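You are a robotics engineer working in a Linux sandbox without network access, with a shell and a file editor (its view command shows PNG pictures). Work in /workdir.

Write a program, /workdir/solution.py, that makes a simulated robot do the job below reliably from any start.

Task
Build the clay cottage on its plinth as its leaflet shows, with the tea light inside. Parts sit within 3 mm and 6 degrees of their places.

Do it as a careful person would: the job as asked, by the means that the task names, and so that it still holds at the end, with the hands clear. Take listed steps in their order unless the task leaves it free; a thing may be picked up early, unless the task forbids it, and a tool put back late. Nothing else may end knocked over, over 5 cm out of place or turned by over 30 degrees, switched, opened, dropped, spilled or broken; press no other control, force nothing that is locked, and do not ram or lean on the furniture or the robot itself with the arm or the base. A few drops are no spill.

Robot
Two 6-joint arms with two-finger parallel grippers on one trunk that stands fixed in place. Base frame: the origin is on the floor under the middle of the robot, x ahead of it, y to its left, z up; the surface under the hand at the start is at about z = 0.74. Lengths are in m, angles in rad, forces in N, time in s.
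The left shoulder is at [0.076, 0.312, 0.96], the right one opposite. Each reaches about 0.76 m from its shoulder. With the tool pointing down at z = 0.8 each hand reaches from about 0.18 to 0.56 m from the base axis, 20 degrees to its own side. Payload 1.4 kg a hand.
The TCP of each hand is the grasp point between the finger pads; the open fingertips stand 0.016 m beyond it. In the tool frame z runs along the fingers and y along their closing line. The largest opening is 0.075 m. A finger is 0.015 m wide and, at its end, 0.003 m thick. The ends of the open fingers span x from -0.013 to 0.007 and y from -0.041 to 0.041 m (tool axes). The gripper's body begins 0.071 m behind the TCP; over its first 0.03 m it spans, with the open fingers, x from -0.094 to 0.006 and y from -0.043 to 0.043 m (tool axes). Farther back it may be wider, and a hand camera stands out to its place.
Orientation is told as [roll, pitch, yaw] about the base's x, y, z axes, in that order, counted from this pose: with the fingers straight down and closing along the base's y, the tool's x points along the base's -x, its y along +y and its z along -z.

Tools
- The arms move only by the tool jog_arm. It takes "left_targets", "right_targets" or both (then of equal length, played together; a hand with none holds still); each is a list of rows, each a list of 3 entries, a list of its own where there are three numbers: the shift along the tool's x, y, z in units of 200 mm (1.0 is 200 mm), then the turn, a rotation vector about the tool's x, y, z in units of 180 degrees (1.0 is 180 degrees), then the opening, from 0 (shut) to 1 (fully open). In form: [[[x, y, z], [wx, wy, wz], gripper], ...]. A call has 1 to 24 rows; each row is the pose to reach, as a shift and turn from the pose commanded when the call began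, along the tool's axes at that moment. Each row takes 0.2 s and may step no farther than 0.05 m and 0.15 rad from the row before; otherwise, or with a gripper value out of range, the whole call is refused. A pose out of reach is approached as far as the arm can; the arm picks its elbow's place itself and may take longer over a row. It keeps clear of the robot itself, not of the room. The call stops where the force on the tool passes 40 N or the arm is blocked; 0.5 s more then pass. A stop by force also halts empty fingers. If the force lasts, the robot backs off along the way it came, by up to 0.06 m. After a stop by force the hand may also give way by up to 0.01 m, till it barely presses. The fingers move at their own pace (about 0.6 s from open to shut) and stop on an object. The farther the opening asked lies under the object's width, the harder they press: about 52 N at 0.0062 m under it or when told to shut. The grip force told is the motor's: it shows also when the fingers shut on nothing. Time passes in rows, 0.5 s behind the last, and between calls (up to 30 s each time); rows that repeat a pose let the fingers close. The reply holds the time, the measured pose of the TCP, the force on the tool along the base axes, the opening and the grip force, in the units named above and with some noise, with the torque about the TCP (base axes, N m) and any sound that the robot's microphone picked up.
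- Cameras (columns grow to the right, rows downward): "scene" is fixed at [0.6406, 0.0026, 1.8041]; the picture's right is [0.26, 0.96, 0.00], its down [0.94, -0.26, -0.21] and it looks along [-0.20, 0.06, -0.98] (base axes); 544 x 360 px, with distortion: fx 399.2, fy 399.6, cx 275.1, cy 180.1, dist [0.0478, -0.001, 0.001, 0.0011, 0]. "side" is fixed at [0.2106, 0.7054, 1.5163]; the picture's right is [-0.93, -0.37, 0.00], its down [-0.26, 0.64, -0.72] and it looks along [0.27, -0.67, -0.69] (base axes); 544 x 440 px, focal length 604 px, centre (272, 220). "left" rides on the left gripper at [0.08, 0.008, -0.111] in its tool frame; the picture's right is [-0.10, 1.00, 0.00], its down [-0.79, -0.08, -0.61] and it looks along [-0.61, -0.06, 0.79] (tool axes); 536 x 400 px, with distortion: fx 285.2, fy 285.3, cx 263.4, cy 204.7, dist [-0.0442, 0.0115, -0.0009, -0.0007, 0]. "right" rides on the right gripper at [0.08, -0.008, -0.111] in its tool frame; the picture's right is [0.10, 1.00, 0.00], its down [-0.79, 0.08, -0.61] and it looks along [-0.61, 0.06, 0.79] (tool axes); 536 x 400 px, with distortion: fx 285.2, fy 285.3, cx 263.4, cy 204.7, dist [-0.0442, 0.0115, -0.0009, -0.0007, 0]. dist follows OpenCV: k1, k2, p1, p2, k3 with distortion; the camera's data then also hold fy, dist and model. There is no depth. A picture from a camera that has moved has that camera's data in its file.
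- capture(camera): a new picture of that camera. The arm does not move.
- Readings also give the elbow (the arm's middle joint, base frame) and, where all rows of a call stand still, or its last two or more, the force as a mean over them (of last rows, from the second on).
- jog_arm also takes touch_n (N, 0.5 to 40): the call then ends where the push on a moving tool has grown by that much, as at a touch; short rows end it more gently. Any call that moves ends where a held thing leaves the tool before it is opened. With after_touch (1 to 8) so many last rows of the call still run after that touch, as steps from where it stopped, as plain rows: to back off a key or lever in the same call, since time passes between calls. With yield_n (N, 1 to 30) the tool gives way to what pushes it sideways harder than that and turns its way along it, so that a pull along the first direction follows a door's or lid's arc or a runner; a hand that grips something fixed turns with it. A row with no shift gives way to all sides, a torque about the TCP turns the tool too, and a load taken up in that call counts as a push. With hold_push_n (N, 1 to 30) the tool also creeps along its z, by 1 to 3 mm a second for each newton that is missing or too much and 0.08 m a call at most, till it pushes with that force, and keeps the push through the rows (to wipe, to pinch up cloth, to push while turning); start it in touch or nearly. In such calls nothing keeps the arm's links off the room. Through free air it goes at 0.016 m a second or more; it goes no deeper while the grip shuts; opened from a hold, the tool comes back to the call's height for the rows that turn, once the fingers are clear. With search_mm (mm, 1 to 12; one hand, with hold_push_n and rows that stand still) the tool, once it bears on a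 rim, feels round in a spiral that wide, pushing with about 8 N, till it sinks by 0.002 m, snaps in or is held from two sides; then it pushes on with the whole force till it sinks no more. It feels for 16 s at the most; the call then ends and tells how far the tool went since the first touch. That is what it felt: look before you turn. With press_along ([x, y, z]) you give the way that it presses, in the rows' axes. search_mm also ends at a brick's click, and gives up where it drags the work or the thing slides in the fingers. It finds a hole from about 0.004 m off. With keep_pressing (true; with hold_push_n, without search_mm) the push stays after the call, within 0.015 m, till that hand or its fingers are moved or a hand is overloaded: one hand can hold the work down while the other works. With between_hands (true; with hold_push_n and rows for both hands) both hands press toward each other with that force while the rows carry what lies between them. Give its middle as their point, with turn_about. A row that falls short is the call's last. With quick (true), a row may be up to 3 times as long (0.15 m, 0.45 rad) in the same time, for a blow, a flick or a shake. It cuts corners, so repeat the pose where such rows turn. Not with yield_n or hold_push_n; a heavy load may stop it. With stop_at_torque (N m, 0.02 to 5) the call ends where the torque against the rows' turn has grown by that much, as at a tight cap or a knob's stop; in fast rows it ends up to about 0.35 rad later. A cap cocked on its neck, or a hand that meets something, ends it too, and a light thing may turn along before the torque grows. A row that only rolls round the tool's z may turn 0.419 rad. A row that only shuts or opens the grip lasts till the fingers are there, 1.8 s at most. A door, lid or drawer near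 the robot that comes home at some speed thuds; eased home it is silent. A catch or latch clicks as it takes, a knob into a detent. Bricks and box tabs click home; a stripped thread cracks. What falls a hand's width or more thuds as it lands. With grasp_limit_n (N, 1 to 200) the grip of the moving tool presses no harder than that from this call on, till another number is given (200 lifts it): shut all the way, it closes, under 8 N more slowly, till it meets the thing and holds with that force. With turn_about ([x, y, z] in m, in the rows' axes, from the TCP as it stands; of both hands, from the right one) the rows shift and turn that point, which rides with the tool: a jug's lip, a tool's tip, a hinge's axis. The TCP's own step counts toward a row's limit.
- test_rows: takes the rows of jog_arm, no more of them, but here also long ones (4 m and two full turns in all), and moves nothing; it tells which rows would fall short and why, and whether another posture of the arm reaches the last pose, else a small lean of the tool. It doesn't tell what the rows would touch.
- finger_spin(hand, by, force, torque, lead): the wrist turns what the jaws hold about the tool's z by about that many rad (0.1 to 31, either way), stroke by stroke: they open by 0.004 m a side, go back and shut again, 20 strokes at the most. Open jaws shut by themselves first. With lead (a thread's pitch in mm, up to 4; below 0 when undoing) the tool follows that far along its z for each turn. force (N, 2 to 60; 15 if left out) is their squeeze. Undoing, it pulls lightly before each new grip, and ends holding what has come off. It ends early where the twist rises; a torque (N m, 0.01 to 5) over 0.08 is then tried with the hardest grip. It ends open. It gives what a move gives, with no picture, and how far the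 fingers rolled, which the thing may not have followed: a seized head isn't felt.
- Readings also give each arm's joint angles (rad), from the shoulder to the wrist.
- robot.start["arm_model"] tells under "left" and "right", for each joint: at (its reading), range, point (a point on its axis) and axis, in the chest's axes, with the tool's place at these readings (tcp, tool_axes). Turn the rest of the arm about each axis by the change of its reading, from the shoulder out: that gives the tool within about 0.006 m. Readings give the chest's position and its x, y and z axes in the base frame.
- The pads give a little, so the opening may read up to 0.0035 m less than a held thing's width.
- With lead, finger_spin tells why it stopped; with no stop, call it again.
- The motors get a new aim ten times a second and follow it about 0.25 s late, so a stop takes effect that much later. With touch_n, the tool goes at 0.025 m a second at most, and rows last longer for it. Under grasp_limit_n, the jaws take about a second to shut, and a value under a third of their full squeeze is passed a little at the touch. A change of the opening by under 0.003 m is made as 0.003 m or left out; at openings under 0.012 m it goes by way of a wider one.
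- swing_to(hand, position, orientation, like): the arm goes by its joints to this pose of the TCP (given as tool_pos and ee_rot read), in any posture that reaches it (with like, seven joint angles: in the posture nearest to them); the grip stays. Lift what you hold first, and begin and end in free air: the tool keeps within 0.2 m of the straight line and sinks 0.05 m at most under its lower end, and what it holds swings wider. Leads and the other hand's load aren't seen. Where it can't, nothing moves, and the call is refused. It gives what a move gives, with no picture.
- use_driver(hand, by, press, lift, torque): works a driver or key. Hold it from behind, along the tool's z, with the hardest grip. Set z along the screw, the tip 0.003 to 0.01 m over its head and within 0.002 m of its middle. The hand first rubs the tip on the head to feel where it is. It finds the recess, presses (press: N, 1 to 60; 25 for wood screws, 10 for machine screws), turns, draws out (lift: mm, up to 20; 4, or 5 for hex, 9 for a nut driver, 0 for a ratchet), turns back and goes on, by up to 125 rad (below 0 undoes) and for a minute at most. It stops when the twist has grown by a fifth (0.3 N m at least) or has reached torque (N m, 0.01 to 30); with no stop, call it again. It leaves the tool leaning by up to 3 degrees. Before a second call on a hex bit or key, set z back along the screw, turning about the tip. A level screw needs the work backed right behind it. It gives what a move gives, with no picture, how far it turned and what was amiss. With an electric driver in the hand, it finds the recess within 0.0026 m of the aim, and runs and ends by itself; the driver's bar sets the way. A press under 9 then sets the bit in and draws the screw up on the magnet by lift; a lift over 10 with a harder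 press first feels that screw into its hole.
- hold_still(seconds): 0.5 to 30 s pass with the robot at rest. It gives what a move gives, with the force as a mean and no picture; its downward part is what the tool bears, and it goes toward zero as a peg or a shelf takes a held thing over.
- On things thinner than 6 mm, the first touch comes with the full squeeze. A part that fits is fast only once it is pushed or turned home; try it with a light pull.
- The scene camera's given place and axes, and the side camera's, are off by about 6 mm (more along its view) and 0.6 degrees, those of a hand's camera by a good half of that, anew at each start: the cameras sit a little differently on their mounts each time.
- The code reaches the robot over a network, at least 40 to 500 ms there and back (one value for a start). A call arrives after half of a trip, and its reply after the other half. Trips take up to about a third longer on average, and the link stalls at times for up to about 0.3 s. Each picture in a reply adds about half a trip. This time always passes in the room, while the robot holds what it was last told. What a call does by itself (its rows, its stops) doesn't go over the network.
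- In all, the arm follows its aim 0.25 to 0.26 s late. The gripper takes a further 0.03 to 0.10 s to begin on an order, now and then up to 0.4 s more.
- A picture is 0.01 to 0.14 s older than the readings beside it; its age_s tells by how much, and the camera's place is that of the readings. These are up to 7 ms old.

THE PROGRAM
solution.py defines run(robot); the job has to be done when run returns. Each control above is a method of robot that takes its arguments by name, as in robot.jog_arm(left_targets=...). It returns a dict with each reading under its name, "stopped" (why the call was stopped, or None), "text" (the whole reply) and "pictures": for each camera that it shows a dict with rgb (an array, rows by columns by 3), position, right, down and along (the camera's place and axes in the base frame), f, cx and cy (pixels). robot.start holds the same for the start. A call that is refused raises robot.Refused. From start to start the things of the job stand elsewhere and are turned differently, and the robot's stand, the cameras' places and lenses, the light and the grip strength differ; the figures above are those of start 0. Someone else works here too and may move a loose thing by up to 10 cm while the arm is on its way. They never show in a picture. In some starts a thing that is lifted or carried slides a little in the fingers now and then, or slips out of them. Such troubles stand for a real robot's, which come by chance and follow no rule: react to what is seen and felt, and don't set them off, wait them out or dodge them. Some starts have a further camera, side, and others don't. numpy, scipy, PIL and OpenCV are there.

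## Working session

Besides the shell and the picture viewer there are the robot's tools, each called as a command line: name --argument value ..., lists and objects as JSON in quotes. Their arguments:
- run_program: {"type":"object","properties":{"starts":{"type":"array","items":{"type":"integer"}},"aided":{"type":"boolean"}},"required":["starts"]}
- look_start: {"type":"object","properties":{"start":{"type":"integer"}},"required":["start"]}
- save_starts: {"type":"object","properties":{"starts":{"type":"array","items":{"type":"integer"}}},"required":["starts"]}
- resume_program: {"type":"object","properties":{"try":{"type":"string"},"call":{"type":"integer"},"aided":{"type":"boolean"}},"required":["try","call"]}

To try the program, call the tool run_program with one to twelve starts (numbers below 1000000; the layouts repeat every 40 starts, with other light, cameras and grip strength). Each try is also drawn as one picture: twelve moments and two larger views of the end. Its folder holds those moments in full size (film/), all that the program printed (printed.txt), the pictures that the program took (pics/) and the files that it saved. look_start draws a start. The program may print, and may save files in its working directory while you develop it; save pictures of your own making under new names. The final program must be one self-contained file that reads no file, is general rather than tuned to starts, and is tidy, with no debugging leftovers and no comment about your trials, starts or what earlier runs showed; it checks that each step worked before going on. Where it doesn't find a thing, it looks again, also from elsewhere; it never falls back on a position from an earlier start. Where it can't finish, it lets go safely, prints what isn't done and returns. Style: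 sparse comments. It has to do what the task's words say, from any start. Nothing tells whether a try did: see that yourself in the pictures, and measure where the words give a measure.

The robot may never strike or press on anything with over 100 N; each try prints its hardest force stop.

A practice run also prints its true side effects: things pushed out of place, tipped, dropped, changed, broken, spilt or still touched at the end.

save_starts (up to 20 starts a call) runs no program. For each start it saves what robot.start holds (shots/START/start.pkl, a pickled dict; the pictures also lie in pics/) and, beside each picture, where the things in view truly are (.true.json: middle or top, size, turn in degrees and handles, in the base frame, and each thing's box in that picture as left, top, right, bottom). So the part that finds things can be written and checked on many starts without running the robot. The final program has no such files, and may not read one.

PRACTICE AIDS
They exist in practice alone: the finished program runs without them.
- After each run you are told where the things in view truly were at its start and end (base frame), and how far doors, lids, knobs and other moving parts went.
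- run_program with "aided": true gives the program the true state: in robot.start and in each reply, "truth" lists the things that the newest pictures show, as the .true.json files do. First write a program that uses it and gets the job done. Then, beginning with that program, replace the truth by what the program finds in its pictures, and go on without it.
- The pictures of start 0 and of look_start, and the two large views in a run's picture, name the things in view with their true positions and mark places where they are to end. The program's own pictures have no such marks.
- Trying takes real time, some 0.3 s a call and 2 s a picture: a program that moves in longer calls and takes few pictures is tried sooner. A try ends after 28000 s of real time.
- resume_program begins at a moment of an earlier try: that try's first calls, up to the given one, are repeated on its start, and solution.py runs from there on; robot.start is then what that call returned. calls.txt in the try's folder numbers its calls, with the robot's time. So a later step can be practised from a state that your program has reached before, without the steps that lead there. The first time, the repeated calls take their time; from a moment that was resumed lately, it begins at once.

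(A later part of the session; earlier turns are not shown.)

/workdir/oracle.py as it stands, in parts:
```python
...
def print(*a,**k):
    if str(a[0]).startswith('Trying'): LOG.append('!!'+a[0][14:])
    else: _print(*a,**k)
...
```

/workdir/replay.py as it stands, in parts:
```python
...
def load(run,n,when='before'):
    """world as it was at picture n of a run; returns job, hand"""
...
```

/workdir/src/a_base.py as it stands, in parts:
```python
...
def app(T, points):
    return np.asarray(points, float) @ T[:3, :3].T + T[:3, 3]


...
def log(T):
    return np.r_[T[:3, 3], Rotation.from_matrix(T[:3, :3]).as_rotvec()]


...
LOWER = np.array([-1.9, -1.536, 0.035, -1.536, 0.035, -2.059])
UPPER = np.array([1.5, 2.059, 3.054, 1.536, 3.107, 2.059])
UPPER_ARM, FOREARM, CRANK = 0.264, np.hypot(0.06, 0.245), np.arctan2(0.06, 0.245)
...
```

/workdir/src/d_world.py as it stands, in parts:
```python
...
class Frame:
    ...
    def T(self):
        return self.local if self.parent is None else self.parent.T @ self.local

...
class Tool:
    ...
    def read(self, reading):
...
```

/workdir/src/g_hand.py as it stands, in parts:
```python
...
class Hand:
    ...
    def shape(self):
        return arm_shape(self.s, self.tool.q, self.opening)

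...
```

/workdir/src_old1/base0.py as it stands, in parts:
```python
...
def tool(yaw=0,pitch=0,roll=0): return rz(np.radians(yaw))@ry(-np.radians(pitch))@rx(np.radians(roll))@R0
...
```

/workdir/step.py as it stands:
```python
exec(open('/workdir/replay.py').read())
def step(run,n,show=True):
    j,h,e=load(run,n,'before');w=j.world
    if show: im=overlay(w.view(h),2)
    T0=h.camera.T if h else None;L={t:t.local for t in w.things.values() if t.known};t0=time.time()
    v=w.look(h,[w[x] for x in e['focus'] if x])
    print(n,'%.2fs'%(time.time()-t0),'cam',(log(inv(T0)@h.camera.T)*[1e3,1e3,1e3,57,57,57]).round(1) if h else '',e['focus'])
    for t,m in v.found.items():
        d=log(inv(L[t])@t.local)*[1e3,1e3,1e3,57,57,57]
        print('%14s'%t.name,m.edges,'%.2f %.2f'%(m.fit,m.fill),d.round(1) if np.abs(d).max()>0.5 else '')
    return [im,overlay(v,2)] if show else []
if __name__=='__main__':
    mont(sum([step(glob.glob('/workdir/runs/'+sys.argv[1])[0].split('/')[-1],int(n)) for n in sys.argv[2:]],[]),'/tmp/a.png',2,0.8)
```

View /tmp/a.png

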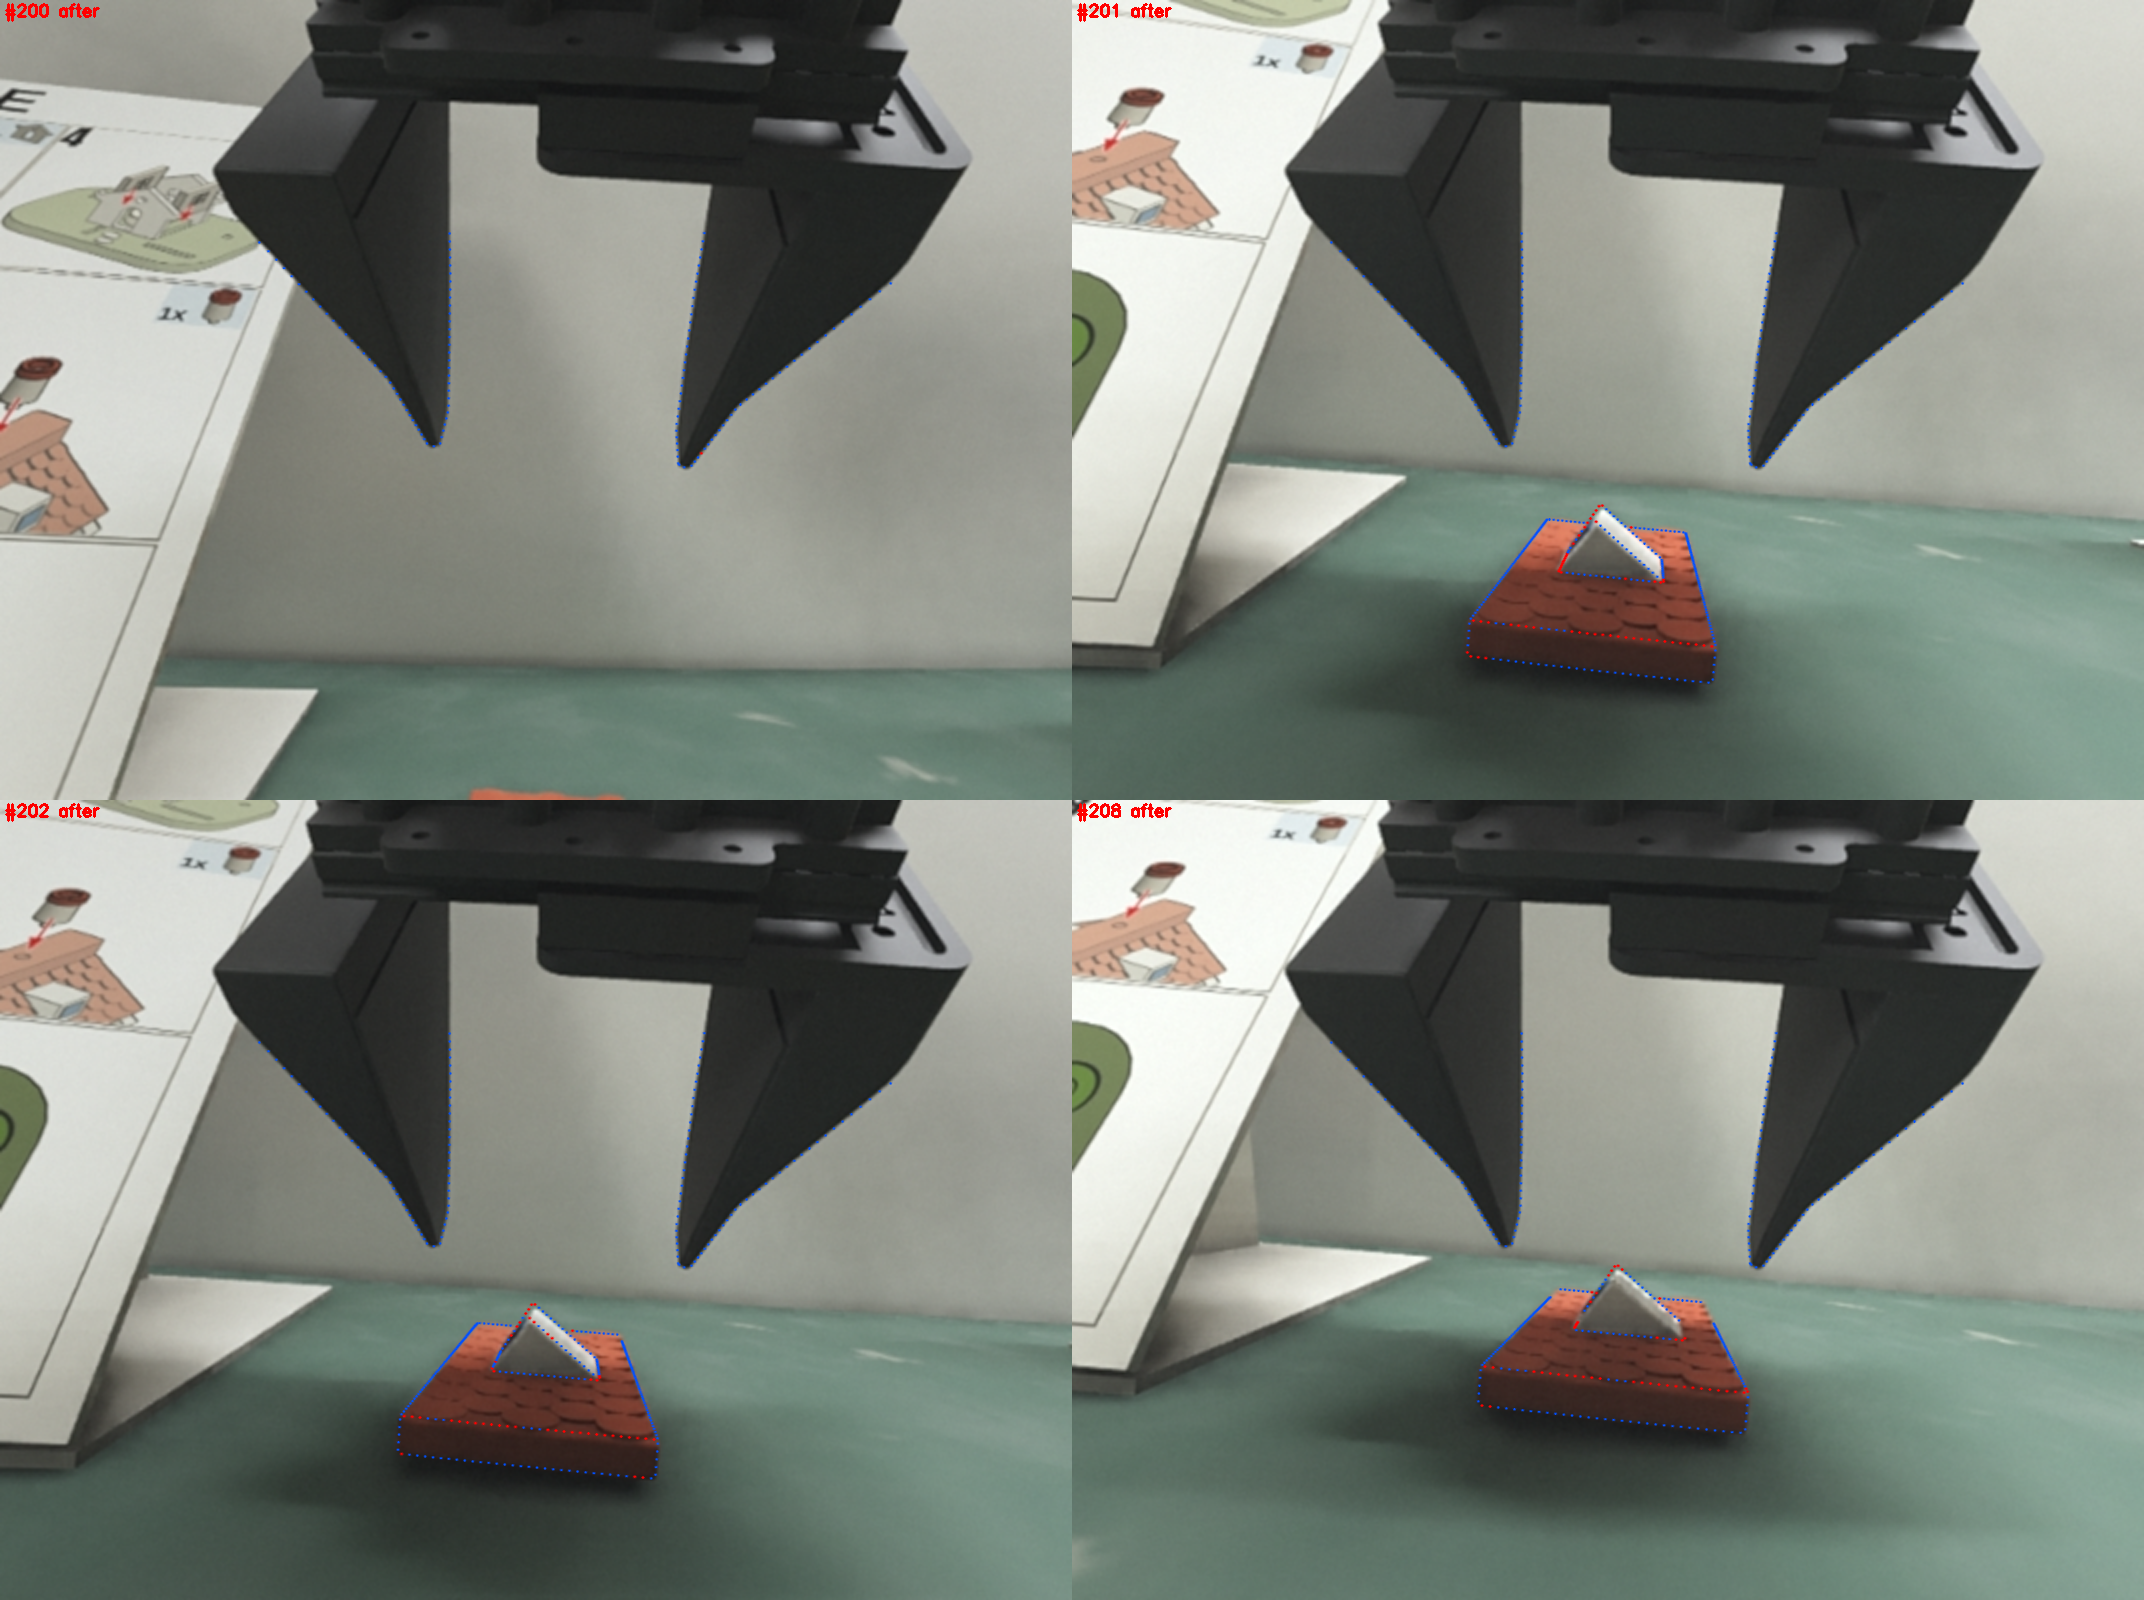

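```bash
cd /workdir && ls runs/039_start352/film/; python3 - <<'E'
exec(open('/workdir/replay.py').read())
np.set_printoptions(precision=3,suppress=True,linewidth=200)
for n in 200,201,202,207,208,209:
    j,h,e=load('039_start352',n,'after');w=j.world
    bl=h.shape();low=[app(b.T,b.model.verts) for b in bl]
    print(n,'read',h.tool.reading,'err',(h.tool.q-h.tool.reading),'tcp',h.T[:3,3],'lowest',[tuple(np.round(v[v[:,2].argmin()],3).tolist()) for v in low[:3]])
print(LOWER,UPPER,CRANK)
E
```

```text
00_0s.png
01_48s.png
02_108s.png
03_172s.png
04_278s.png
05_382s.png
06_591s.png
07_814s.png
08_1024s.png
09_1202s.png
10_1485s.png
11_1660s.png
200 read [ 0.247  1.086  0.946 -0.001  1.915  0.279] err [-0.007  0.013 -0.006  0.077 -0.015 -0.039] tcp [ 0.73  -0.181  0.864] lowest [(0.734, -0.215, 0.851), (0.577, -0.18, 0.835), (0.073, -0.343, 0.906)]
201 read [0.242 1.314 0.652 0.217 1.907 0.289] err [-0.007  0.018  0.001  0.08  -0.012 -0.04 ] tcp [ 0.726 -0.184  0.792] lowest [(0.739, -0.153, 0.778), (0.596, -0.137, 0.787), (0.061, -0.346, 0.912)]
202 read [0.241 1.406 0.51  0.245 1.906 0.287] err [-0.007  0.014 -0.004  0.078 -0.011 -0.04 ] tcp [ 0.739 -0.182  0.79 ] lowest [(0.752, -0.15, 0.776), (0.592, -0.131, 0.78), (0.057, -0.347, 0.914)]
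207 read [0.222 1.309 0.659 0.195 1.826 0.219] err [-0.01   0.015 -0.005  0.08  -0.009 -0.04 ] tcp [ 0.733 -0.189  0.799] lowest [(0.744, -0.157, 0.785), (0.582, -0.15, 0.793), (0.061, -0.346, 0.911)]
208 read [0.222 1.351 0.657 0.155 1.816 0.213] err [-0.01   0.014 -0.004  0.081 -0.009 -0.04 ] tcp [ 0.734 -0.187  0.779] lowest [(0.744, -0.155, 0.765), (0.582, -0.15, 0.773), (0.059, -0.346, 0.913)]
209 read [0.22  1.404 0.645 0.119 1.818 0.214] err [-0.009  0.013 -0.004  0.081 -0.008 -0.04 ] tcp [ 0.733 -0.188  0.755] lowest [(0.743, -0.156, 0.741), (0.582, -0.15, 0.749), (0.056, -0.347, 0.914)]
[-1.9   -1.536  0.035 -1.536  0.035 -2.059] [1.5   2.059 3.054 1.536 3.107 2.059] 0.2401710078601731
```

View /workdir/runs/039_start352/film.png

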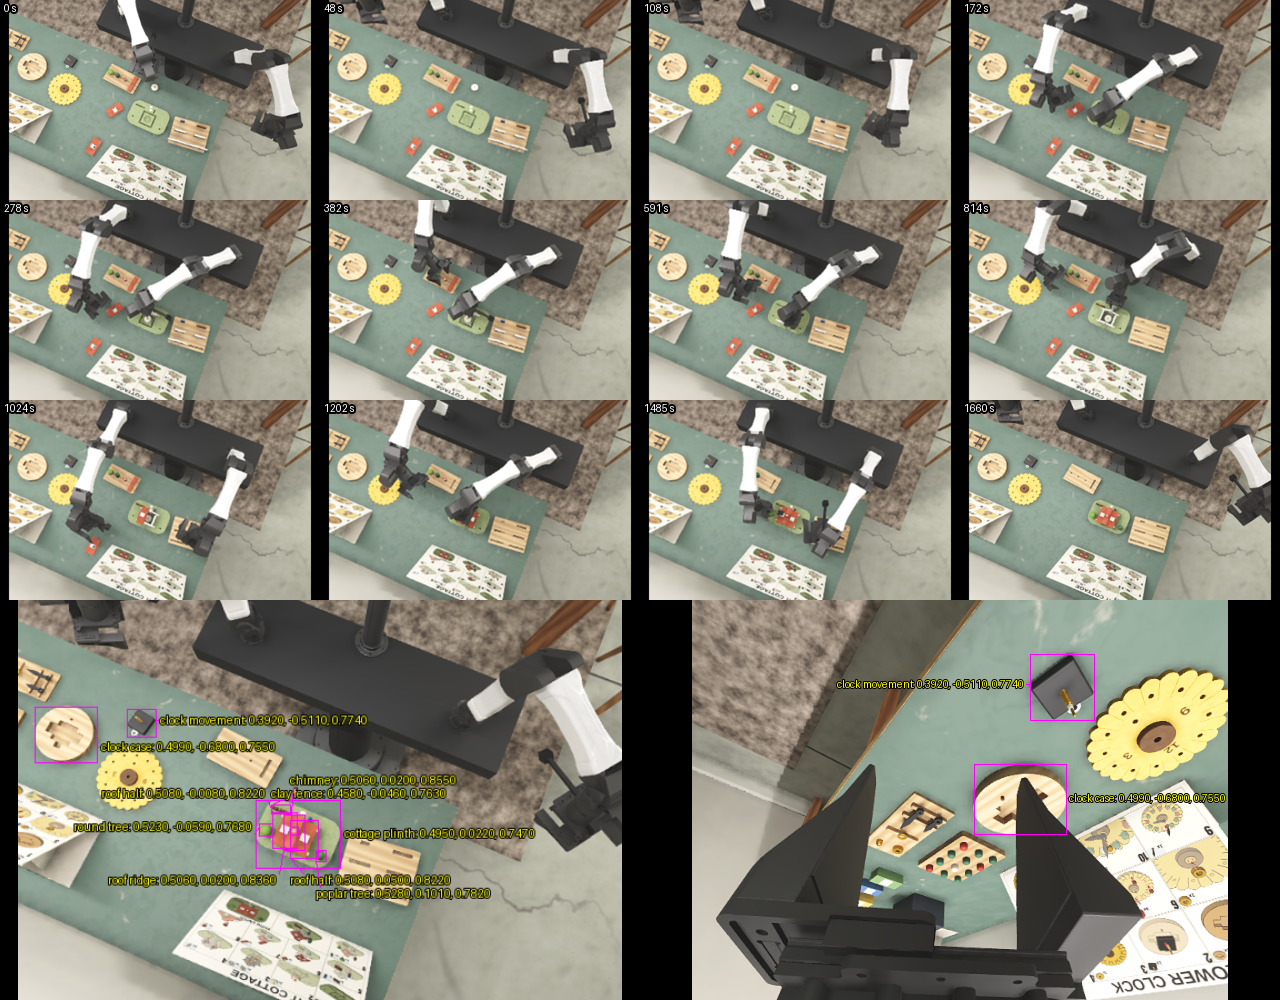

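```bash
cd /workdir && awk '/#45 /{p=1} /#100 /{exit} p' runs/039_start359/log.txt | cut -c1-230 | head -90
```

```text
 288   #45 R at[-0.0 -0.6 0.2 0.2 -0.0 0.1]  PL:701/0.92/1.00 tea:117/0.89/0.99
 288   #46 L at[0.0 -0.9 0.3 -0.2 -0.1 0.1] lag[-1.4  0.1 -3.8] PL:684/0.88/1.00 tea:139/0.92/1.00
 288 DONE tea light [0.0 -0.9 0.3 -0.2 -0.1 0.1] True
 288 SLIDE slotted board [588. 252.] -87 by [-90.  -0.] 0
 312 GRASP door left cost 1.3 pitch 7 [536. 197. 744.] take [ 0.  0. 38.]
 316   #47 L to[-10.8 -1.2 -77.5 -0.5 -0.1 0.3] lag[-0.8 -1.5  2. ] PL:608/0.95/1.00 SB:141/0.97/1.00 door:82/0.82/0.99
 318   #48 L to[-6.7 -0.4 -44.5 -0.2 -0.1 0.2] lag[ 0.3 -2.8  4.1] PL:537/0.94/1.00 SB:145/0.97/1.00 door:67/0.74/0.97
 321   #49 L to[-3.1 -1.5 -21.2 0.1 -0.1 -0.0] lag[ 0.2 -2.6  3.7] PL:461/0.94/1.00 SB:134/0.98/1.00 door:78/0.73/0.95 r2:126/0.23/0.24
 324   #50 L to[0.1 -1.1 1.4 -0.0 -0.1 0.2] lag[ 0.4 -1.6  2.6] PL:383/0.96/1.00 SB:120/0.95/1.00 gW:174/0.52/0.83 door:68/0.86/0.95 r2:114/0.07/0.09
 326   SHUT door [-0.8  0.7 -0.2] [0.9 0.6 1.8]
 326   gripped 6.1 of 7.0
 335   DRAG 0/2.5/z0.0 10/2.8/z0.2 27/2.2/z-0.6 33/2.9/z-0.2 46/2.7/z-0.4 60/2.5/z-0.3 72/2.5/z-0.5 82/2.7/z-0.6
 337   OPEN door [ 0.5  2.9 -0. ] [-0.  -0.5  0.4]
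 339 LOCATE slotted board True
 345   #51 L   PL:192/0.84/0.99 SB:337/0.89/1.00 MOVED SB[8.3 9.7 0.1 -0.0 -0.0 -8.3]
 345   found slotted board [508. 242. 754.] -95
 350 LOCATE plinth True
 358   #52 R   PL:848/0.91/1.00
 358   found plinth [439.  43. 754.] 154
 358 LOCATE roof 2 True
 365   #53 R   r2:363/0.89/0.96
 373   #54 R   r2:339/0.73/0.97
 373   #55 R   r2:338/0.72/0.97
 373   found roof 2 [ 757. -258.  740.] 19
 373 LOCATE window gable True
 380   #56 L   PL:19/1.00/1.00 SB:258/0.72/1.00 gW:306/0.88/0.99
 380   found window gable [559. 185. 744.] -95
 397   #57 R   PL:758/0.92/1.00 SB:383/0.82/1.00 gD:263/0.42/0.97 gW:304/0.71/0.98 w1:186/0.42/0.93 fen:158/0.52/1.00
 397 GRASP window gable left cost 1.1 pitch 23 [559. 185. 744.] take [16.  0. 57.]
 405   #58 L to[-23.7 -0.1 -55.5 -7.4 -1.2 3.4] lag[-0.5  0.1  3.9] PL:778/0.94/0.99 SB:94/0.99/1.00 gW:78/0.96/1.00
 406   #59 L to[-12.3 7.5 -23.7 -4.6 1.7 -0.0] lag[-2.9  0.4 -1.3] PL:711/0.12/0.98 SB:183/0.10/0.73 PB:175/0.03/0.29 tea:117/0.10/0.47 gW:132/0.64/0.82 w2:206/0.22/0.32 r2:294/0.00/0.02 rid:109/0.00/0.48 r1:346/0.08/0.07 MOVED gW
 406 TROUBLE in grasp a pose is out of the left arm's reach
 425 LOCATE plinth True
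 433   #60 R   PL:721/0.87/1.00 gW:326/0.18/0.65
 433   found plinth [438.  43. 754.] 154
 433 LOCATE slotted board True
 441   #61 L   PL:230/0.93/1.00 SB:312/0.89/1.00 gW:321/0.19/0.38
 441   found slotted board [508. 242. 754.] -95
 441 LOCATE peg board True
 446   #62 R   PL:598/0.89/1.00 PB:176/0.66/1.00
 446   found peg board [ 467. -200.  755.] -96
 446 LOCATE roof 1 True
 451   #63 R   PL:674/0.94/1.00 gW:307/0.23/0.33 r1:287/0.76/0.95
 451   found roof 1 [663. -38. 741.] -19
 451 LOCATE roof 2 True
 456   #64 R   r2:366/0.77/0.97
 456   #65 R   r2:361/0.84/0.97
 456   #66 R   r2:362/0.82/0.97
 456   found roof 2 [ 756. -258.  740.] 19
 456 LOCATE window gable True
 460   #67 L   PL:333/0.92/1.00 SB:184/0.78/1.00 gW:332/0.84/0.96 MOVED gW[-0.4 20.2 -11.7 5.4 1.8 2.0]
 460   found window gable [559. 184. 745.] -95
 477   #68 R   PL:724/0.94/1.00 SB:394/0.87/1.00 gD:280/0.49/0.98 gW:330/0.70/0.95 w1:208/0.35/0.94 fen:159/0.52/1.00
 477 GRASP window gable left cost 1.6 pitch 22 [559. 184. 745.] take [-16.   0.  57.]
 481   #69 L to[-22.8 0.0 -54.2 -7.8 -0.7 3.1] lag[-1.   0.4 -2.1] PL:742/0.95/1.00 SB:122/1.00/1.00 gW:101/0.97/1.00
 482   #70 L to[-25.0 6.5 -14.1 -5.4 2.9 0.5] lag[-2.9  0.1 -2.4] PL:604/0.16/0.97 SB:216/0.08/0.80 PB:175/0.04/0.27 gW:186/0.71/0.84 w2:206/0.12/0.25 r2:293/0.01/0.03 rid:124/0.00/0.41 r1:342/0.10/0.05 MOVED gW[-13.7 -19.4 17.2 -
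 482 TROUBLE in grasp a pose is out of the left arm's reach
 502 LOCATE plinth True
 509   #71 R   PL:902/0.94/1.00 gW:392/0.27/0.86
 509   found plinth [439.  43. 754.] 154
 509 LOCATE slotted board True
 516   #72 L   PL:640/0.91/1.00 SB:183/0.81/1.00 gW:422/0.38/0.67
 516   found slotted board [508. 242. 754.] -95
 516 LOCATE peg board True
 522   #73 R   PL:614/0.92/1.00 PB:159/0.77/1.00
 522   found peg board [ 467. -200.  755.] -96
 522 LOCATE roof 1 True
 528   #74 R   PL:378/0.96/1.00 fen:180/0.46/1.00 r1:303/0.77/0.93
 533   #75 R   r1:345/0.76/0.96 MOVED r1[0.3 2.2 -0.2 0.1 -0.1 0.5]
 541   #76 R   PL:223/0.97/1.00 gW:109/0.18/0.54 r1:375/0.85/0.94
 541   found roof 1 [664. -37. 740.] -18
 541 LOCATE roof 2 True
 552   #77 R   r2:366/0.87/0.98
 561   #78 R   PL:25/0.93/1.00 r2:319/0.94/0.99
 566   #79 R   r2:367/0.84/0.97
 566   found roof 2 [ 756. -259.  740.] 19
 566 LOCATE window gable True
 569   #80 L   PL:703/0.92/0.99 SB:168/0.89/1.00 gW:104/0.83/0.99 MOVED gW[12.2 21.6 -15.3 6.5 3.0 1.9]
 569   found window gable [559. 184. 745.] -95
 595   #81 R   PL:775/0.92/1.00 SB:385/0.79/1.00 gD:275/0.52/1.00 gW:325/0.69/0.98 w1:220/0.41/0.94
 595 GRASP window gable left cost 1.7 pitch 30 [559. 184. 745.] take [16.  0. 57.]
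 598   #82 L to[-30.8 -0.2 -53.1 -7.1 -1.2 4.4] lag[-1.5  0.9  3.5] PL:778/0.95/1.00 SB:78/0.99/1.00 gW:73/1.00/1.00
 599   #83 L to[-30.2 9.9 -49.0 -1.9 -0.2 1.2] lag[-1.6  0.4  0.5] PL:762/0.96/1.00 SB:93/0.93/1.00 gW:89/0.98/1.00
 601   #84 L to[-9.2 -4.8 -14.9 0.2 -0.1 -0.3] lag[ 1.2 -1.   3. ] PL:635/0.88/0.99 SB:98/0.96/1.00 gW:120/0.85/0.99
 602   #85 L to[-1.4 1.0 -0.1 -0.1 -0.1 0.1] lag[-0.1 -2.1  3. ] PL:524/0.91/1.00 SB:115/0.97/1.00 gW:109/0.86/0.99
 605   SHUT gW [-0.5  0.7 -0.9] [ 0.5 -0.1  0.6]
 605   gripped 7.4 of 8.0
 607   #86 L  lag[-2.7 -0.6 -3.4] PL:768/0.92/0.99 gW:125/0.96/0.99
 607 PLACE window gable in hand [-2.2 -0.3 0.1 -0.2 0.3 0.1] pitch 30
 615   #87 R   PL:762/0.94/1.00 gW:297/0.85/1.00 w1:148/0.50/0.97
```

```bash
cd /workdir && sed -n 130,213p src/h_plan.py; grep -h "FEEL rnd\|FEEL pop" runs/039_start352/log.txt | cut -c1-200;  grep -h "DONE round\|DONE poplar\|traighten\|STRAIGHTEN" runs/039_start321/log.txt | cut -c1-200
```

```text
def strain(hand, tools, stroke):
    """What it costs an arm to hold tool poses and to rise from them."""
    room = np.minimum(hand.tool.solve(tools)[1], hand.tool.solve(raised(tools, stroke))[1] + 0.04)
    lean = ((np.arcsin(-tools[..., 2, 0].clip(-1, 1)) - 10 * DEG) / (50 * DEG)) ** 2 + tools[..., 2, 1] ** 2
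    cramped = (3 * (1 - before_trunk(tools) / 0.045).clip(0) ** 2).clip(max=4)
    return np.where(room > 0.07, lean + cramped + 1.5 * (1 - room / 0.3).clip(0) ** 2, np.inf)


class Stand:
    """A part at one pose, with each grasp in each of the part's symmetric turns."""

    def __init__(self, hands, kind, T, bodies, gap, stroke=STROKE, holds=None):
        self.G, self.widths, self.base_costs = holds or grasps(kind)
        self.hands, self.turns, self.T, self.gap, self.stroke = hands, symmetry(kind), T, gap, stroke
        self.tools = T @ self.turns @ self.G[:, None]
        flat = [body for body in bodies if body.model.mats[0] in (LAWN, WOOD)]
        self.flat = Crowd(flat, min(app(T, MODELS[kind].verts)[:, 2].min(), TABLE + 0.002))
        self.tall = Crowd([body for body in bodies if body not in flat and body.model is not TRUNK], 0)
        self.closeness = np.full(self.tools.shape[:2], np.nan)

    def costs(self, move=None):
        """Per arm, grasp and turn, with the part and its surroundings moved if a move is given."""
        tools = self.tools if move is None else move @ self.tools
        strains = np.array([strain(hand, tools, self.stroke) for hand in self.hands])
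        for g, k in np.argwhere(np.isfinite(strains).any(0) & np.isnan(self.closeness)):
            low, high, top = (hand_shape(raised(self.tools[g, k], h), self.widths[g] + self.gap) for h in (0, 0.02, 0.04))
            room = self.tall.room(low + high + top[:1]) if self.flat.room(low) > 0.0004 else 0
            self.closeness[g, k] = 2 * np.exp(-room / 0.003) + 0.4 * np.exp(-room / 0.015) if room > 0.0012 else np.inf
        costs = strains + np.nan_to_num(self.closeness, nan=np.inf, posinf=np.inf)
        for h, g, k in np.argwhere(np.isfinite(costs) & (before_trunk(tools) < 0.015)):
            hand, way = self.hands[h], np.array([raised(tools[g, k], height) for height in (0, 0.02, self.stroke)])
            if move is not None or hand.trunk_room(solve_joints(hand.s, way), self.widths[g] + self.gap) < 0:
                costs[h, g, k] = np.inf
        return costs


def best_plan(world, takes, target, base, noise=0.0):
    """The cheapest grasp, given what each costs where the part is, that also suits a target on a base."""
    leaves = target.costs()
    total = takes.min(2) + leaves.min(2) + target.base_costs + world.rng.uniform(0, noise, takes.shape[:2])
    h, g = np.unravel_index(total.argmin(), total.shape)
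    here, there = target.turns[takes[h, g].argmin()], target.turns[leaves[h, g].argmin()]
    return Plan(total[h, g], world.hands[h], target.widths[g], here @ target.G[g], base, inv(base.T) @ target.T @ there @ inv(here))


def finished_before(kind):
    """The kinds and places of the parts that may be on the plinth when one of this kind comes."""
    kinds = [dict.fromkeys(name.rstrip(' 12') for name in step) for step in STEPS]
    last = next(k for k, step in enumerate(kinds) if kind in step)
    return [(other, place) for step in kinds[:last + 1] for other in step for place in PLACES[other]]


def viewpoint(world, hands, points, distance, steepness, ignore=(), busy=(), across=np.zeros(3), towards=np.zeros(3)):
    """A hand, and a pose from which its camera sees the points from about that far and that steeply."""
    rng, n, target = world.rng, 4000, points.mean(0)
    busy = [*busy, *(block for hand in world.hands if hand.held for block in hand.shape())]
    options = []
    for hand in hands:
        T = np.tile(np.eye(4), (n, 1, 1))
        T[:, :3, :3] = Rotation.from_euler('xyz', rng.uniform((-25, -45, -180), (25, 20, 180), (n, 3)), degrees=True).as_matrix() @ DOWN
        seen = rng.uniform((-0.5, -0.55, 1), (0.5, -0.15, 1), (n, 3))
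        seen *= (rng.uniform(0.85, 1.6, n) * distance / norm(seen))[:, None]
        T[:, :3, 3] = target - np.einsum('nij,nj->ni', T[:, :3, :3], app(hand.camera.local, seen))
        T[0], seen[0] = hand.T, app(inv(hand.camera.T), target)
        eyes = (T @ hand.camera.local)[:, :3, 3]
        rays = (target - eyes) / norm(seen)[:, None]
        q, room = hand.tool.solve(T)
        cost = ((np.arcsin(-rays[:, 2]) - steepness) / (20 * DEG)) ** 2 + 2 * np.abs(np.log(norm(seen) / distance)) + 1.5 * np.abs(rays @ across)
        cost += 2 * (norm(towards) - rays @ towards) + 0.1 * norm(q - hand.tool.q) + 0.5 * np.abs(seen[:, 0] / seen[:, 2]) - 0.4 * (np.arange(n) == 0)
        usable = (room > 0.12) & (T[:, 2, 3] > CRUISE + 0.02) & (np.abs(seen[:, 0]) < 0.55 * seen[:, 2]) & (np.abs(seen[:, 1] / seen[:, 2] + 0.35) < 0.25)
        options += [(cost[k], hand, T[k], q[k], eyes[k]) for k in np.flatnonzero(usable)]
    crowd, screens = world.crowd(extra=keep_out(busy)), world.crowd(ignore, busy)
    best = np.inf, None, None
    for cost, hand, T, q, eye in sorted(options, key=cheapness):
        if cost > best[0]:
            break
        lines = points + np.linspace(0.04, 0.85, 45)[:, None, None] * (eye - points)
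        cost += 4 * np.mean(screens.distances(lines.reshape(-1, 3)).reshape(45, -1).min(0) < 0)
        if cost < best[0]:
            gripper, wrist, _, *limbs = arm_shape(hand.s, q, FULL_OPENING)
            if crowd.room([gripper, wrist, *limbs]) > 0.028:
                best = cost, hand, T
    return best[1:]
1392   FEEL rnd 0/-1/14 (0.2 1.7 8.3 t-0.2 l12.4) (-0.9 1.1 1.3 t-0.0 l14.3) (0.7 -13.0 10.5 t0.0 l3.2) seen (-0.4 -0.2 4.9 t0.2 l0.7) pl 0.3
1409   FEEL rnd 0/-1/14 (0.9 -1.4 11.5 t-0.2 l13.3) (-1.5 0.7 2.4 t0.2 l14.2) (0.4 -18.7 15.3 t0.0 l4.3) seen (-1.1 -0.2 7.0 t0.5 l0.6) pl 0.4
1425   FEEL rnd 0/-1/14 (0.8 -0.7 11.3 t-0.3 l13.6) (-1.5 0.9 1.5 t0.2 l14.2) (-1.0 -19.3 16.2 t0.1 l4.5) seen (-1.1 -10.1 9.7 t0.0 l3.1) pl 0.4
1441   FEEL rnd 0/-1/14 (-0.4 -1.3 12.6 t-0.4 l13.3) (-1.4 1.2 1.8 t0.2 l14.2) (-0.3 -15.1 12.8 t0.4 l3.6) seen (-0.7 -0.4 4.5 t0.3 l0.7) pl 0.2
1502   FEEL rnd 0/-1/14 (2.5 0.1 11.0 t-0.7 l13.6) (-1.0 0.6 6.5 t0.1 l13.9) (-0.3 0.1 0.6 t-0.2 l0.1) (0.3 -1.1 -0.5 t-0.1 l0.2) seen (-0.5 -0.5 2.0 t0.5 l-0.1) pl 0.2
1596   FEEL pop 39/-1/14 (-1.3 -2.1 11.6 t-0.1 l13.6) (0.5 0.6 3.9 t-0.2 l14.0) (-0.4 1.1 -0.9 t0.4 l-0.2) (0.1 1.3 -0.9 t0.3 l-0.2) seen (-0.6 -0.3 0.8 t0.3 l0.2) pl 0.1
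1252 DONE round tree [-0.2 -0.0 0.0 5.6 -5.7 -0.1] False
1266 STRAIGHTEN roof 2 [0.5 -2.0 -0.5 0.5 1.4 -0.3]
1290   straightened True [0.3 0.1 -0.5 -0.4 0.5 0.3]
1370 DONE poplar [-0.1 0.1 0.0 -0.1 -0.3 -0.1] True
1384 STRAIGHTEN round tree [0.0 -0.2 0.1 5.9 -5.9 -0.1]
1413   straightened True [0.1 -0.0 0.0 0.1 1.3 0.5]
```

```bash
cd /workdir && awk '/PLACE round/{p=1} /TROUBLE/{if(p){print;exit}} p' runs/039_start352/log.txt | cut -c1-420 | head -24; cat > t.py <<'E'
import pickle,glob,numpy as np,sys,re
np.set_printoptions(precision=3,suppress=True,linewidth=200)
S=pickle.load(open('/workdir/runs/039_start352/log.pkl','rb'))
for e in S:
    if 272<=e['n']<=282: print(e['n'],e['side'],[t['reading'] for t in e['before']['tools']][e['side']=='right'],[t['reading'] for t in e['after']['tools']][e['side']=='right'])
W=np.array([.45,.45,.35,.2,.2,.1])
for d in sorted(glob.glob('/workdir/runs/039_*')):
    S=pickle.load(open(d+'/log.pkl','rb'));v=[]
    for e in S:
        if e['side']=='scene': continue
        k=e['side']=='right';dq=e['after']['tools'][k]['reading']-e['before']['tools'][k]['reading'];v.append((np.abs(dq).max()*1e3,e['n']))
    a=np.array([x[0] for x in v]);print(d[-11:],np.percentile(a,[50,90,97]).round(1),[(round(x),n) for x,n in sorted(v)[::-1][:6]])
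E
python3 t.py
```

```text
1365 PLACE round tree in hand [-1.5 0.7 -0.1 1.0 0.4 -0.0] pitch -8
1371   #271 L   PL:422/0.92/0.99 rnd:38/0.92/0.98 MOVED rnd[0.4 1.6 -0.0 3.3 -0.9 0.0]
1371   #272 R  lag[ 0.5 -1.2  2.2] PL:131/0.98/1.00 rnd:50/1.00/1.00
1378   #273 L at[0.7 -3.6 21.9 -0.5 -0.0 0.1]  PL:395/0.91/0.99 rnd:32/0.69/0.96
1378   #274 R at[-0.5 -3.6 25.0 0.1 -0.0 0.2] lag[-0.5  0.8  4.7] PL:72/1.00/1.00 rnd:51/0.84/1.00
1378 INSERT round tree 12
1382   #275 L at[-0.0 5.4 14.2 13.8 -0.0 -0.1]  PL:387/0.91/0.99 rnd:24/0.34/0.90
1382   #276 R at[0.2 -1.8 9.0 12.4 -0.2 0.1] lag[-4.3 -1.5 -6.1] PL:74/0.93/0.99 rnd:51/0.63/1.00
1392   #277 L at[0.4 4.7 5.7 1.3 0.2 0.0]  PL:384/0.88/1.00 rnd:33/0.37/0.99
1392   #278 R at[-0.4 0.2 5.0 0.7 0.2 0.3] lag[-7.7 -2.9 -5.5] PL:59/1.00/1.00 rnd:50/0.44/1.00
1392   FEEL rnd 0/-1/14 (0.2 1.7 8.3 t-0.2 l12.4) (-0.9 1.1 1.3 t-0.0 l14.3) (0.7 -13.0 10.5 t0.0 l3.2) seen (-0.4 -0.2 4.9 t0.2 l0.7) pl 0.3
1398   #279 L at[1.0 3.7 12.6 13.8 -0.1 -0.1]  PL:386/0.92/0.99 rnd:24/0.31/0.96
1398   #280 R at[0.9 1.3 12.1 13.3 -0.1 0.2] lag[-1.6 -0.4 -2. ] PL:73/0.98/1.00 rnd:50/0.66/1.00
1409   #281 L at[-0.8 2.2 6.2 0.5 -0.1 0.2]  PL:386/0.89/0.99 rnd:31/0.60/1.00
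1409   #282 R at[-1.1 0.2 7.0 0.6 0.5 0.4] lag[-12.1  -4.9  -8.4] PL:59/1.00/1.00 rnd:50/0.51/1.00
1409   FEEL rnd 0/-1/14 (0.9 -1.4 11.5 t-0.2 l13.3) (-1.5 0.7 2.4 t0.2 l14.2) (0.4 -18.7 15.3 t0.0 l4.3) seen (-1.1 -0.2 7.0 t0.5 l0.6) pl 0.4
1415   #283 L at[0.8 2.3 12.3 14.1 -0.0 0.6]  PL:384/0.91/0.99 rnd:24/0.26/0.90
1415   #284 R at[0.7 0.7 12.0 13.6 -0.3 1.0] lag[-1.5  0.4 -1.8] PL:73/1.00/1.00 rnd:51/0.64/1.00
1425   #285 L at[-1.0 13.3 10.8 3.2 0.1 0.7]  PL:392/0.91/1.00 rnd:20/0.50/1.00
1425   #286 R at[-1.2 10.1 9.9 3.1 0.0 1.0] lag[-3.7 -1.8 -5.2] PL:57/0.99/1.00 rnd:51/0.44/0.99
1425   FEEL rnd 0/-1/14 (0.8 -0.7 11.3 t-0.3 l13.6) (-1.5 0.9 1.5 t0.2 l14.2) (-1.0 -19.3 16.2 t0.1 l4.5) seen (-1.1 -10.1 9.7 t0.0 l3.1) pl 0.4
1430   #287 L at[0.6 4.7 15.4 14.0 -0.1 -0.2]  PL:389/0.90/0.99 rnd:24/0.27/0.92
1430   #288 R at[-0.4 1.2 13.2 13.3 -0.4 0.1] lag[-2.2  0.4 -1.8] PL:72/0.97/1.00 rnd:51/0.67/1.00
1441   #289 L at[-0.4 1.9 4.1 0.6 -0.1 -0.8]  PL:374/0.90/0.99 rnd:26/0.59/1.00
272 right [0.363 0.876 0.871 1.194 1.431 1.604] [0.363 0.873 0.875 1.193 1.433 1.603]
273 left [0.266 0.29  1.685 0.927 1.256 1.406] [0.267 0.29  1.685 0.926 1.257 1.408]
274 right [0.36  1.232 0.611 1.293 1.433 1.602] [0.36  1.225 0.619 1.294 1.434 1.602]
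275 left [0.267 0.29  1.685 0.926 1.257 1.408] [0.267 0.29  1.685 0.927 1.257 1.408]
276 right [0.36  0.92  1.274 0.716 1.431 1.606] [0.359 0.917 1.297 0.711 1.432 1.604]
277 left [0.267 0.29  1.685 0.927 1.257 1.408] [0.267 0.29  1.685 0.927 1.257 1.408]
278 right [0.358 1.26  0.63  1.234 1.429 1.6  ] [0.358 1.254 0.641 1.231 1.43  1.6  ]
279 left [0.267 0.29  1.685 0.927 1.257 1.408] [0.266 0.291 1.684 0.927 1.256 1.408]
280 right [0.358 0.916 1.288 0.707 1.435 1.604] [0.357 0.911 1.296 0.706 1.435 1.602]
281 left [0.266 0.291 1.684 0.927 1.256 1.408] [0.266 0.291 1.684 0.927 1.256 1.408]
282 right [0.361 1.271 0.595 1.257 1.435 1.602] [0.36  1.263 0.613 1.25  1.436 1.601]
39_start173 [ 5.3 12.4 15.2] [(24, 32), (23, 221), (19, 77), (19, 33), (17, 297), (17, 211)]
39_start321 [ 4.5  8.5 11.8] [(18, 31), (18, 208), (18, 36), (16, 37), (16, 35), (14, 34)]
39_start323 [ 4.2  9.3 14. ] [(20, 99), (18, 98), (17, 103), (17, 84), (16, 82), (15, 102)]
39_start327 [ 4.2  9.3 12.7] [(18, 344), (17, 141), (17, 48), (15, 45), (14, 183), (14, 16)]
39_start330 [2.9 6.9 9. ] [(14, 9), (12, 187), (12, 271), (12, 295), (11, 235), (10, 7)]
39_start337 [ 4.2 11.8 15.2] [(36, 269), (20, 247), (18, 167), (17, 181), (17, 277), (16, 239)]
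39_start342 [ 7.2 13.8 24.2] [(36, 165), (32, 166), (29, 169), (29, 33), (28, 170), (27, 167)]
39_start345 [ 3.1  8.  12.9] [(25, 64), (19, 66), (18, 46), (16, 45), (16, 65), (15, 67)]
39_start348 [ 3.6  7.8 11.6] [(23, 201), (16, 204), (14, 202), (14, 194), (14, 196), (13, 281)]
39_start352 [ 5.1 12.2 17.8] [(23, 276), (22, 290), (21, 202), (21, 101), (20, 294), (20, 306)]
39_start356 [3.3 5.6 7.5] [(13, 29), (10, 35), (10, 268), (10, 33), (9, 31), (9, 22)]
39_start359 [ 3.3  7.9 10.3] [(14, 109), (13, 197), (12, 49), (12, 285), (12, 26), (12, 85)]
```

```bash
cd /workdir && python3 step.py 039_start359 59 70; python3 - <<'E'
import pickle,numpy as np
np.set_printoptions(precision=3,suppress=True,linewidth=200)
S=pickle.load(open('/workdir/runs/039_start359/log.pkl','rb'))
for e in S:
    if e['n'] in (56,58,59,61,67,69,70,82,83,84): t=e['after']['tools'][0];print(e['n'],e['before']['tools'][0]['reading'],t['reading'],e['before']['tools'][0]['q']-e['before']['tools'][0]['reading'],t['q']-t['reading'],t['basis'][4])
E
```

```text
59 1.73s cam [ 0.4 -0.2  0.1 -0.   0.   0.1] ['window gable', 'slotted board']
        plinth 711 0.11 0.98 
 slotted board 183 0.10 0.73 
     peg board 175 0.03 0.29 
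     tea light 117 0.10 0.48 
  window gable 133 0.66 0.82 [ -2.5 -19.1  16.5  -6.1  -3.2  -1.8]
        wall 2 206 0.23 0.32 
          door 82 0.07 0.22 
         ridge 109 0.00 0.48 
       chimney 57 0.00 0.08 
        poplar 37 0.00 0.68 
    round tree 20 0.00 0.00 
        roof 1 347 0.08 0.07 
        roof 2 294 0.13 0.02 
70 1.90s cam [ 0.4 -0.1  0.4 -0.  -0.   0.1] ['window gable', 'slotted board']
        plinth 604 0.16 0.97 
 slotted board 216 0.08 0.80 
     peg board 175 0.04 0.27 
     tea light 95 0.11 0.57 
 doorway gable 74 0.00 0.03 
  window gable 186 0.70 0.84 [-13.7 -19.4  17.2  -6.4  -2.8  -1.8]
        wall 1 26 0.00 0.00 
        wall 2 206 0.12 0.25 
          door 82 0.00 0.12 
        roof 2 293 0.01 0.03 
         ridge 124 0.00 0.41 
       chimney 77 0.00 0.11 
        poplar 44 0.02 0.72 
    round tree 19 0.00 0.00 
        roof 1 342 0.10 0.05 
56 [0.147 0.723 1.178 1.11  1.562 0.993] [0.149 0.722 1.178 1.107 1.561 0.994] [ 0.032  0.005 -0.016 -0.07  -0.012 -0.109] [ 0.034  0.005 -0.016 -0.071 -0.012 -0.105] [ 0.     1.     1.     1.     0.543 -0.069]
58 [ 0.176  0.864  1.068  1.093  1.187 -1.328] [ 0.178  0.861  1.075  1.089  1.186 -1.328] [ 0.033  0.005 -0.015 -0.07  -0.009 -0.106] [ 0.035  0.005 -0.015 -0.071 -0.009 -0.108] [0.    1.    1.    0.999 1.    0.014]
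59 [ 0.18   1.107  0.67   1.408  1.19  -1.323] [ 0.18   1.108  0.674  1.408  1.189 -1.324] [ 0.034  0.003 -0.008 -0.073 -0.01  -0.106] [ 0.034  0.004 -0.009 -0.074 -0.01  -0.107] [ 0.     1.     1.    -0.941  1.    -0.081]
61 [ 0.019  0.841  1.042  1.283  1.501 -1.187] [ 0.02   0.836  1.05   1.277  1.499 -1.186] [ 0.034  0.005 -0.015 -0.072 -0.011 -0.107] [ 0.033  0.004 -0.015 -0.073 -0.015 -0.104] [ 0.     1.     1.    -0.744  0.356 -0.028]
67 [-0.028  0.967  0.833  1.335  1.162  0.115] [-0.028  0.962  0.842  1.331  1.16   0.116] [ 0.039  0.005 -0.012 -0.072 -0.009 -0.108] [ 0.038  0.005 -0.012 -0.072 -0.012 -0.109] [ 0.     1.     1.    -0.352  1.    -0.23 ]
69 [ 0.115  0.864  1.075  1.114  1.185 -1.388] [ 0.116  0.858  1.083  1.109  1.183 -1.388] [ 0.033  0.007 -0.016 -0.069 -0.011 -0.106] [ 0.035  0.006 -0.018 -0.07  -0.009 -0.105] [0.    1.    1.    0.994 1.    0.012]
70 [ 0.117  1.11   0.663  1.442  1.189 -1.393] [ 0.118  1.11   0.673  1.438  1.187 -1.394] [ 0.034  0.004 -0.01  -0.073 -0.01  -0.106] [ 0.035  0.005 -0.01  -0.075 -0.01  -0.106] [ 0.     1.     1.    -0.991  1.    -0.084]
82 [ 0.136  0.862  1.087  1.082  1.049 -1.368] [ 0.136  0.857  1.096  1.077  1.048 -1.369] [ 0.034  0.006 -0.016 -0.07  -0.009 -0.105] [ 0.034  0.005 -0.017 -0.069 -0.008 -0.107] [0.    1.    1.    0.998 1.    0.006]
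83 [ 0.138  1.1    0.703  1.393  1.054 -1.367] [ 0.138  1.093  0.712  1.388  1.053 -1.366] [ 0.034  0.004 -0.009 -0.073 -0.009 -0.106] [ 0.034 -0.008 -0.047 -0.084 -0.009 -0.105] [ 0.     1.     1.    -0.943  1.    -0.088]
84 [ 0.134  1.077  0.843  1.26   1.051 -1.365] [ 0.136  1.071  0.854  1.255  1.05  -1.366] [ 0.035 -0.004 -0.02  -0.077 -0.009 -0.105] [ 0.036  0.004 -0.013 -0.07  -0.009 -0.109] [ 0.     1.     1.    -0.875  1.    -0.081]
```

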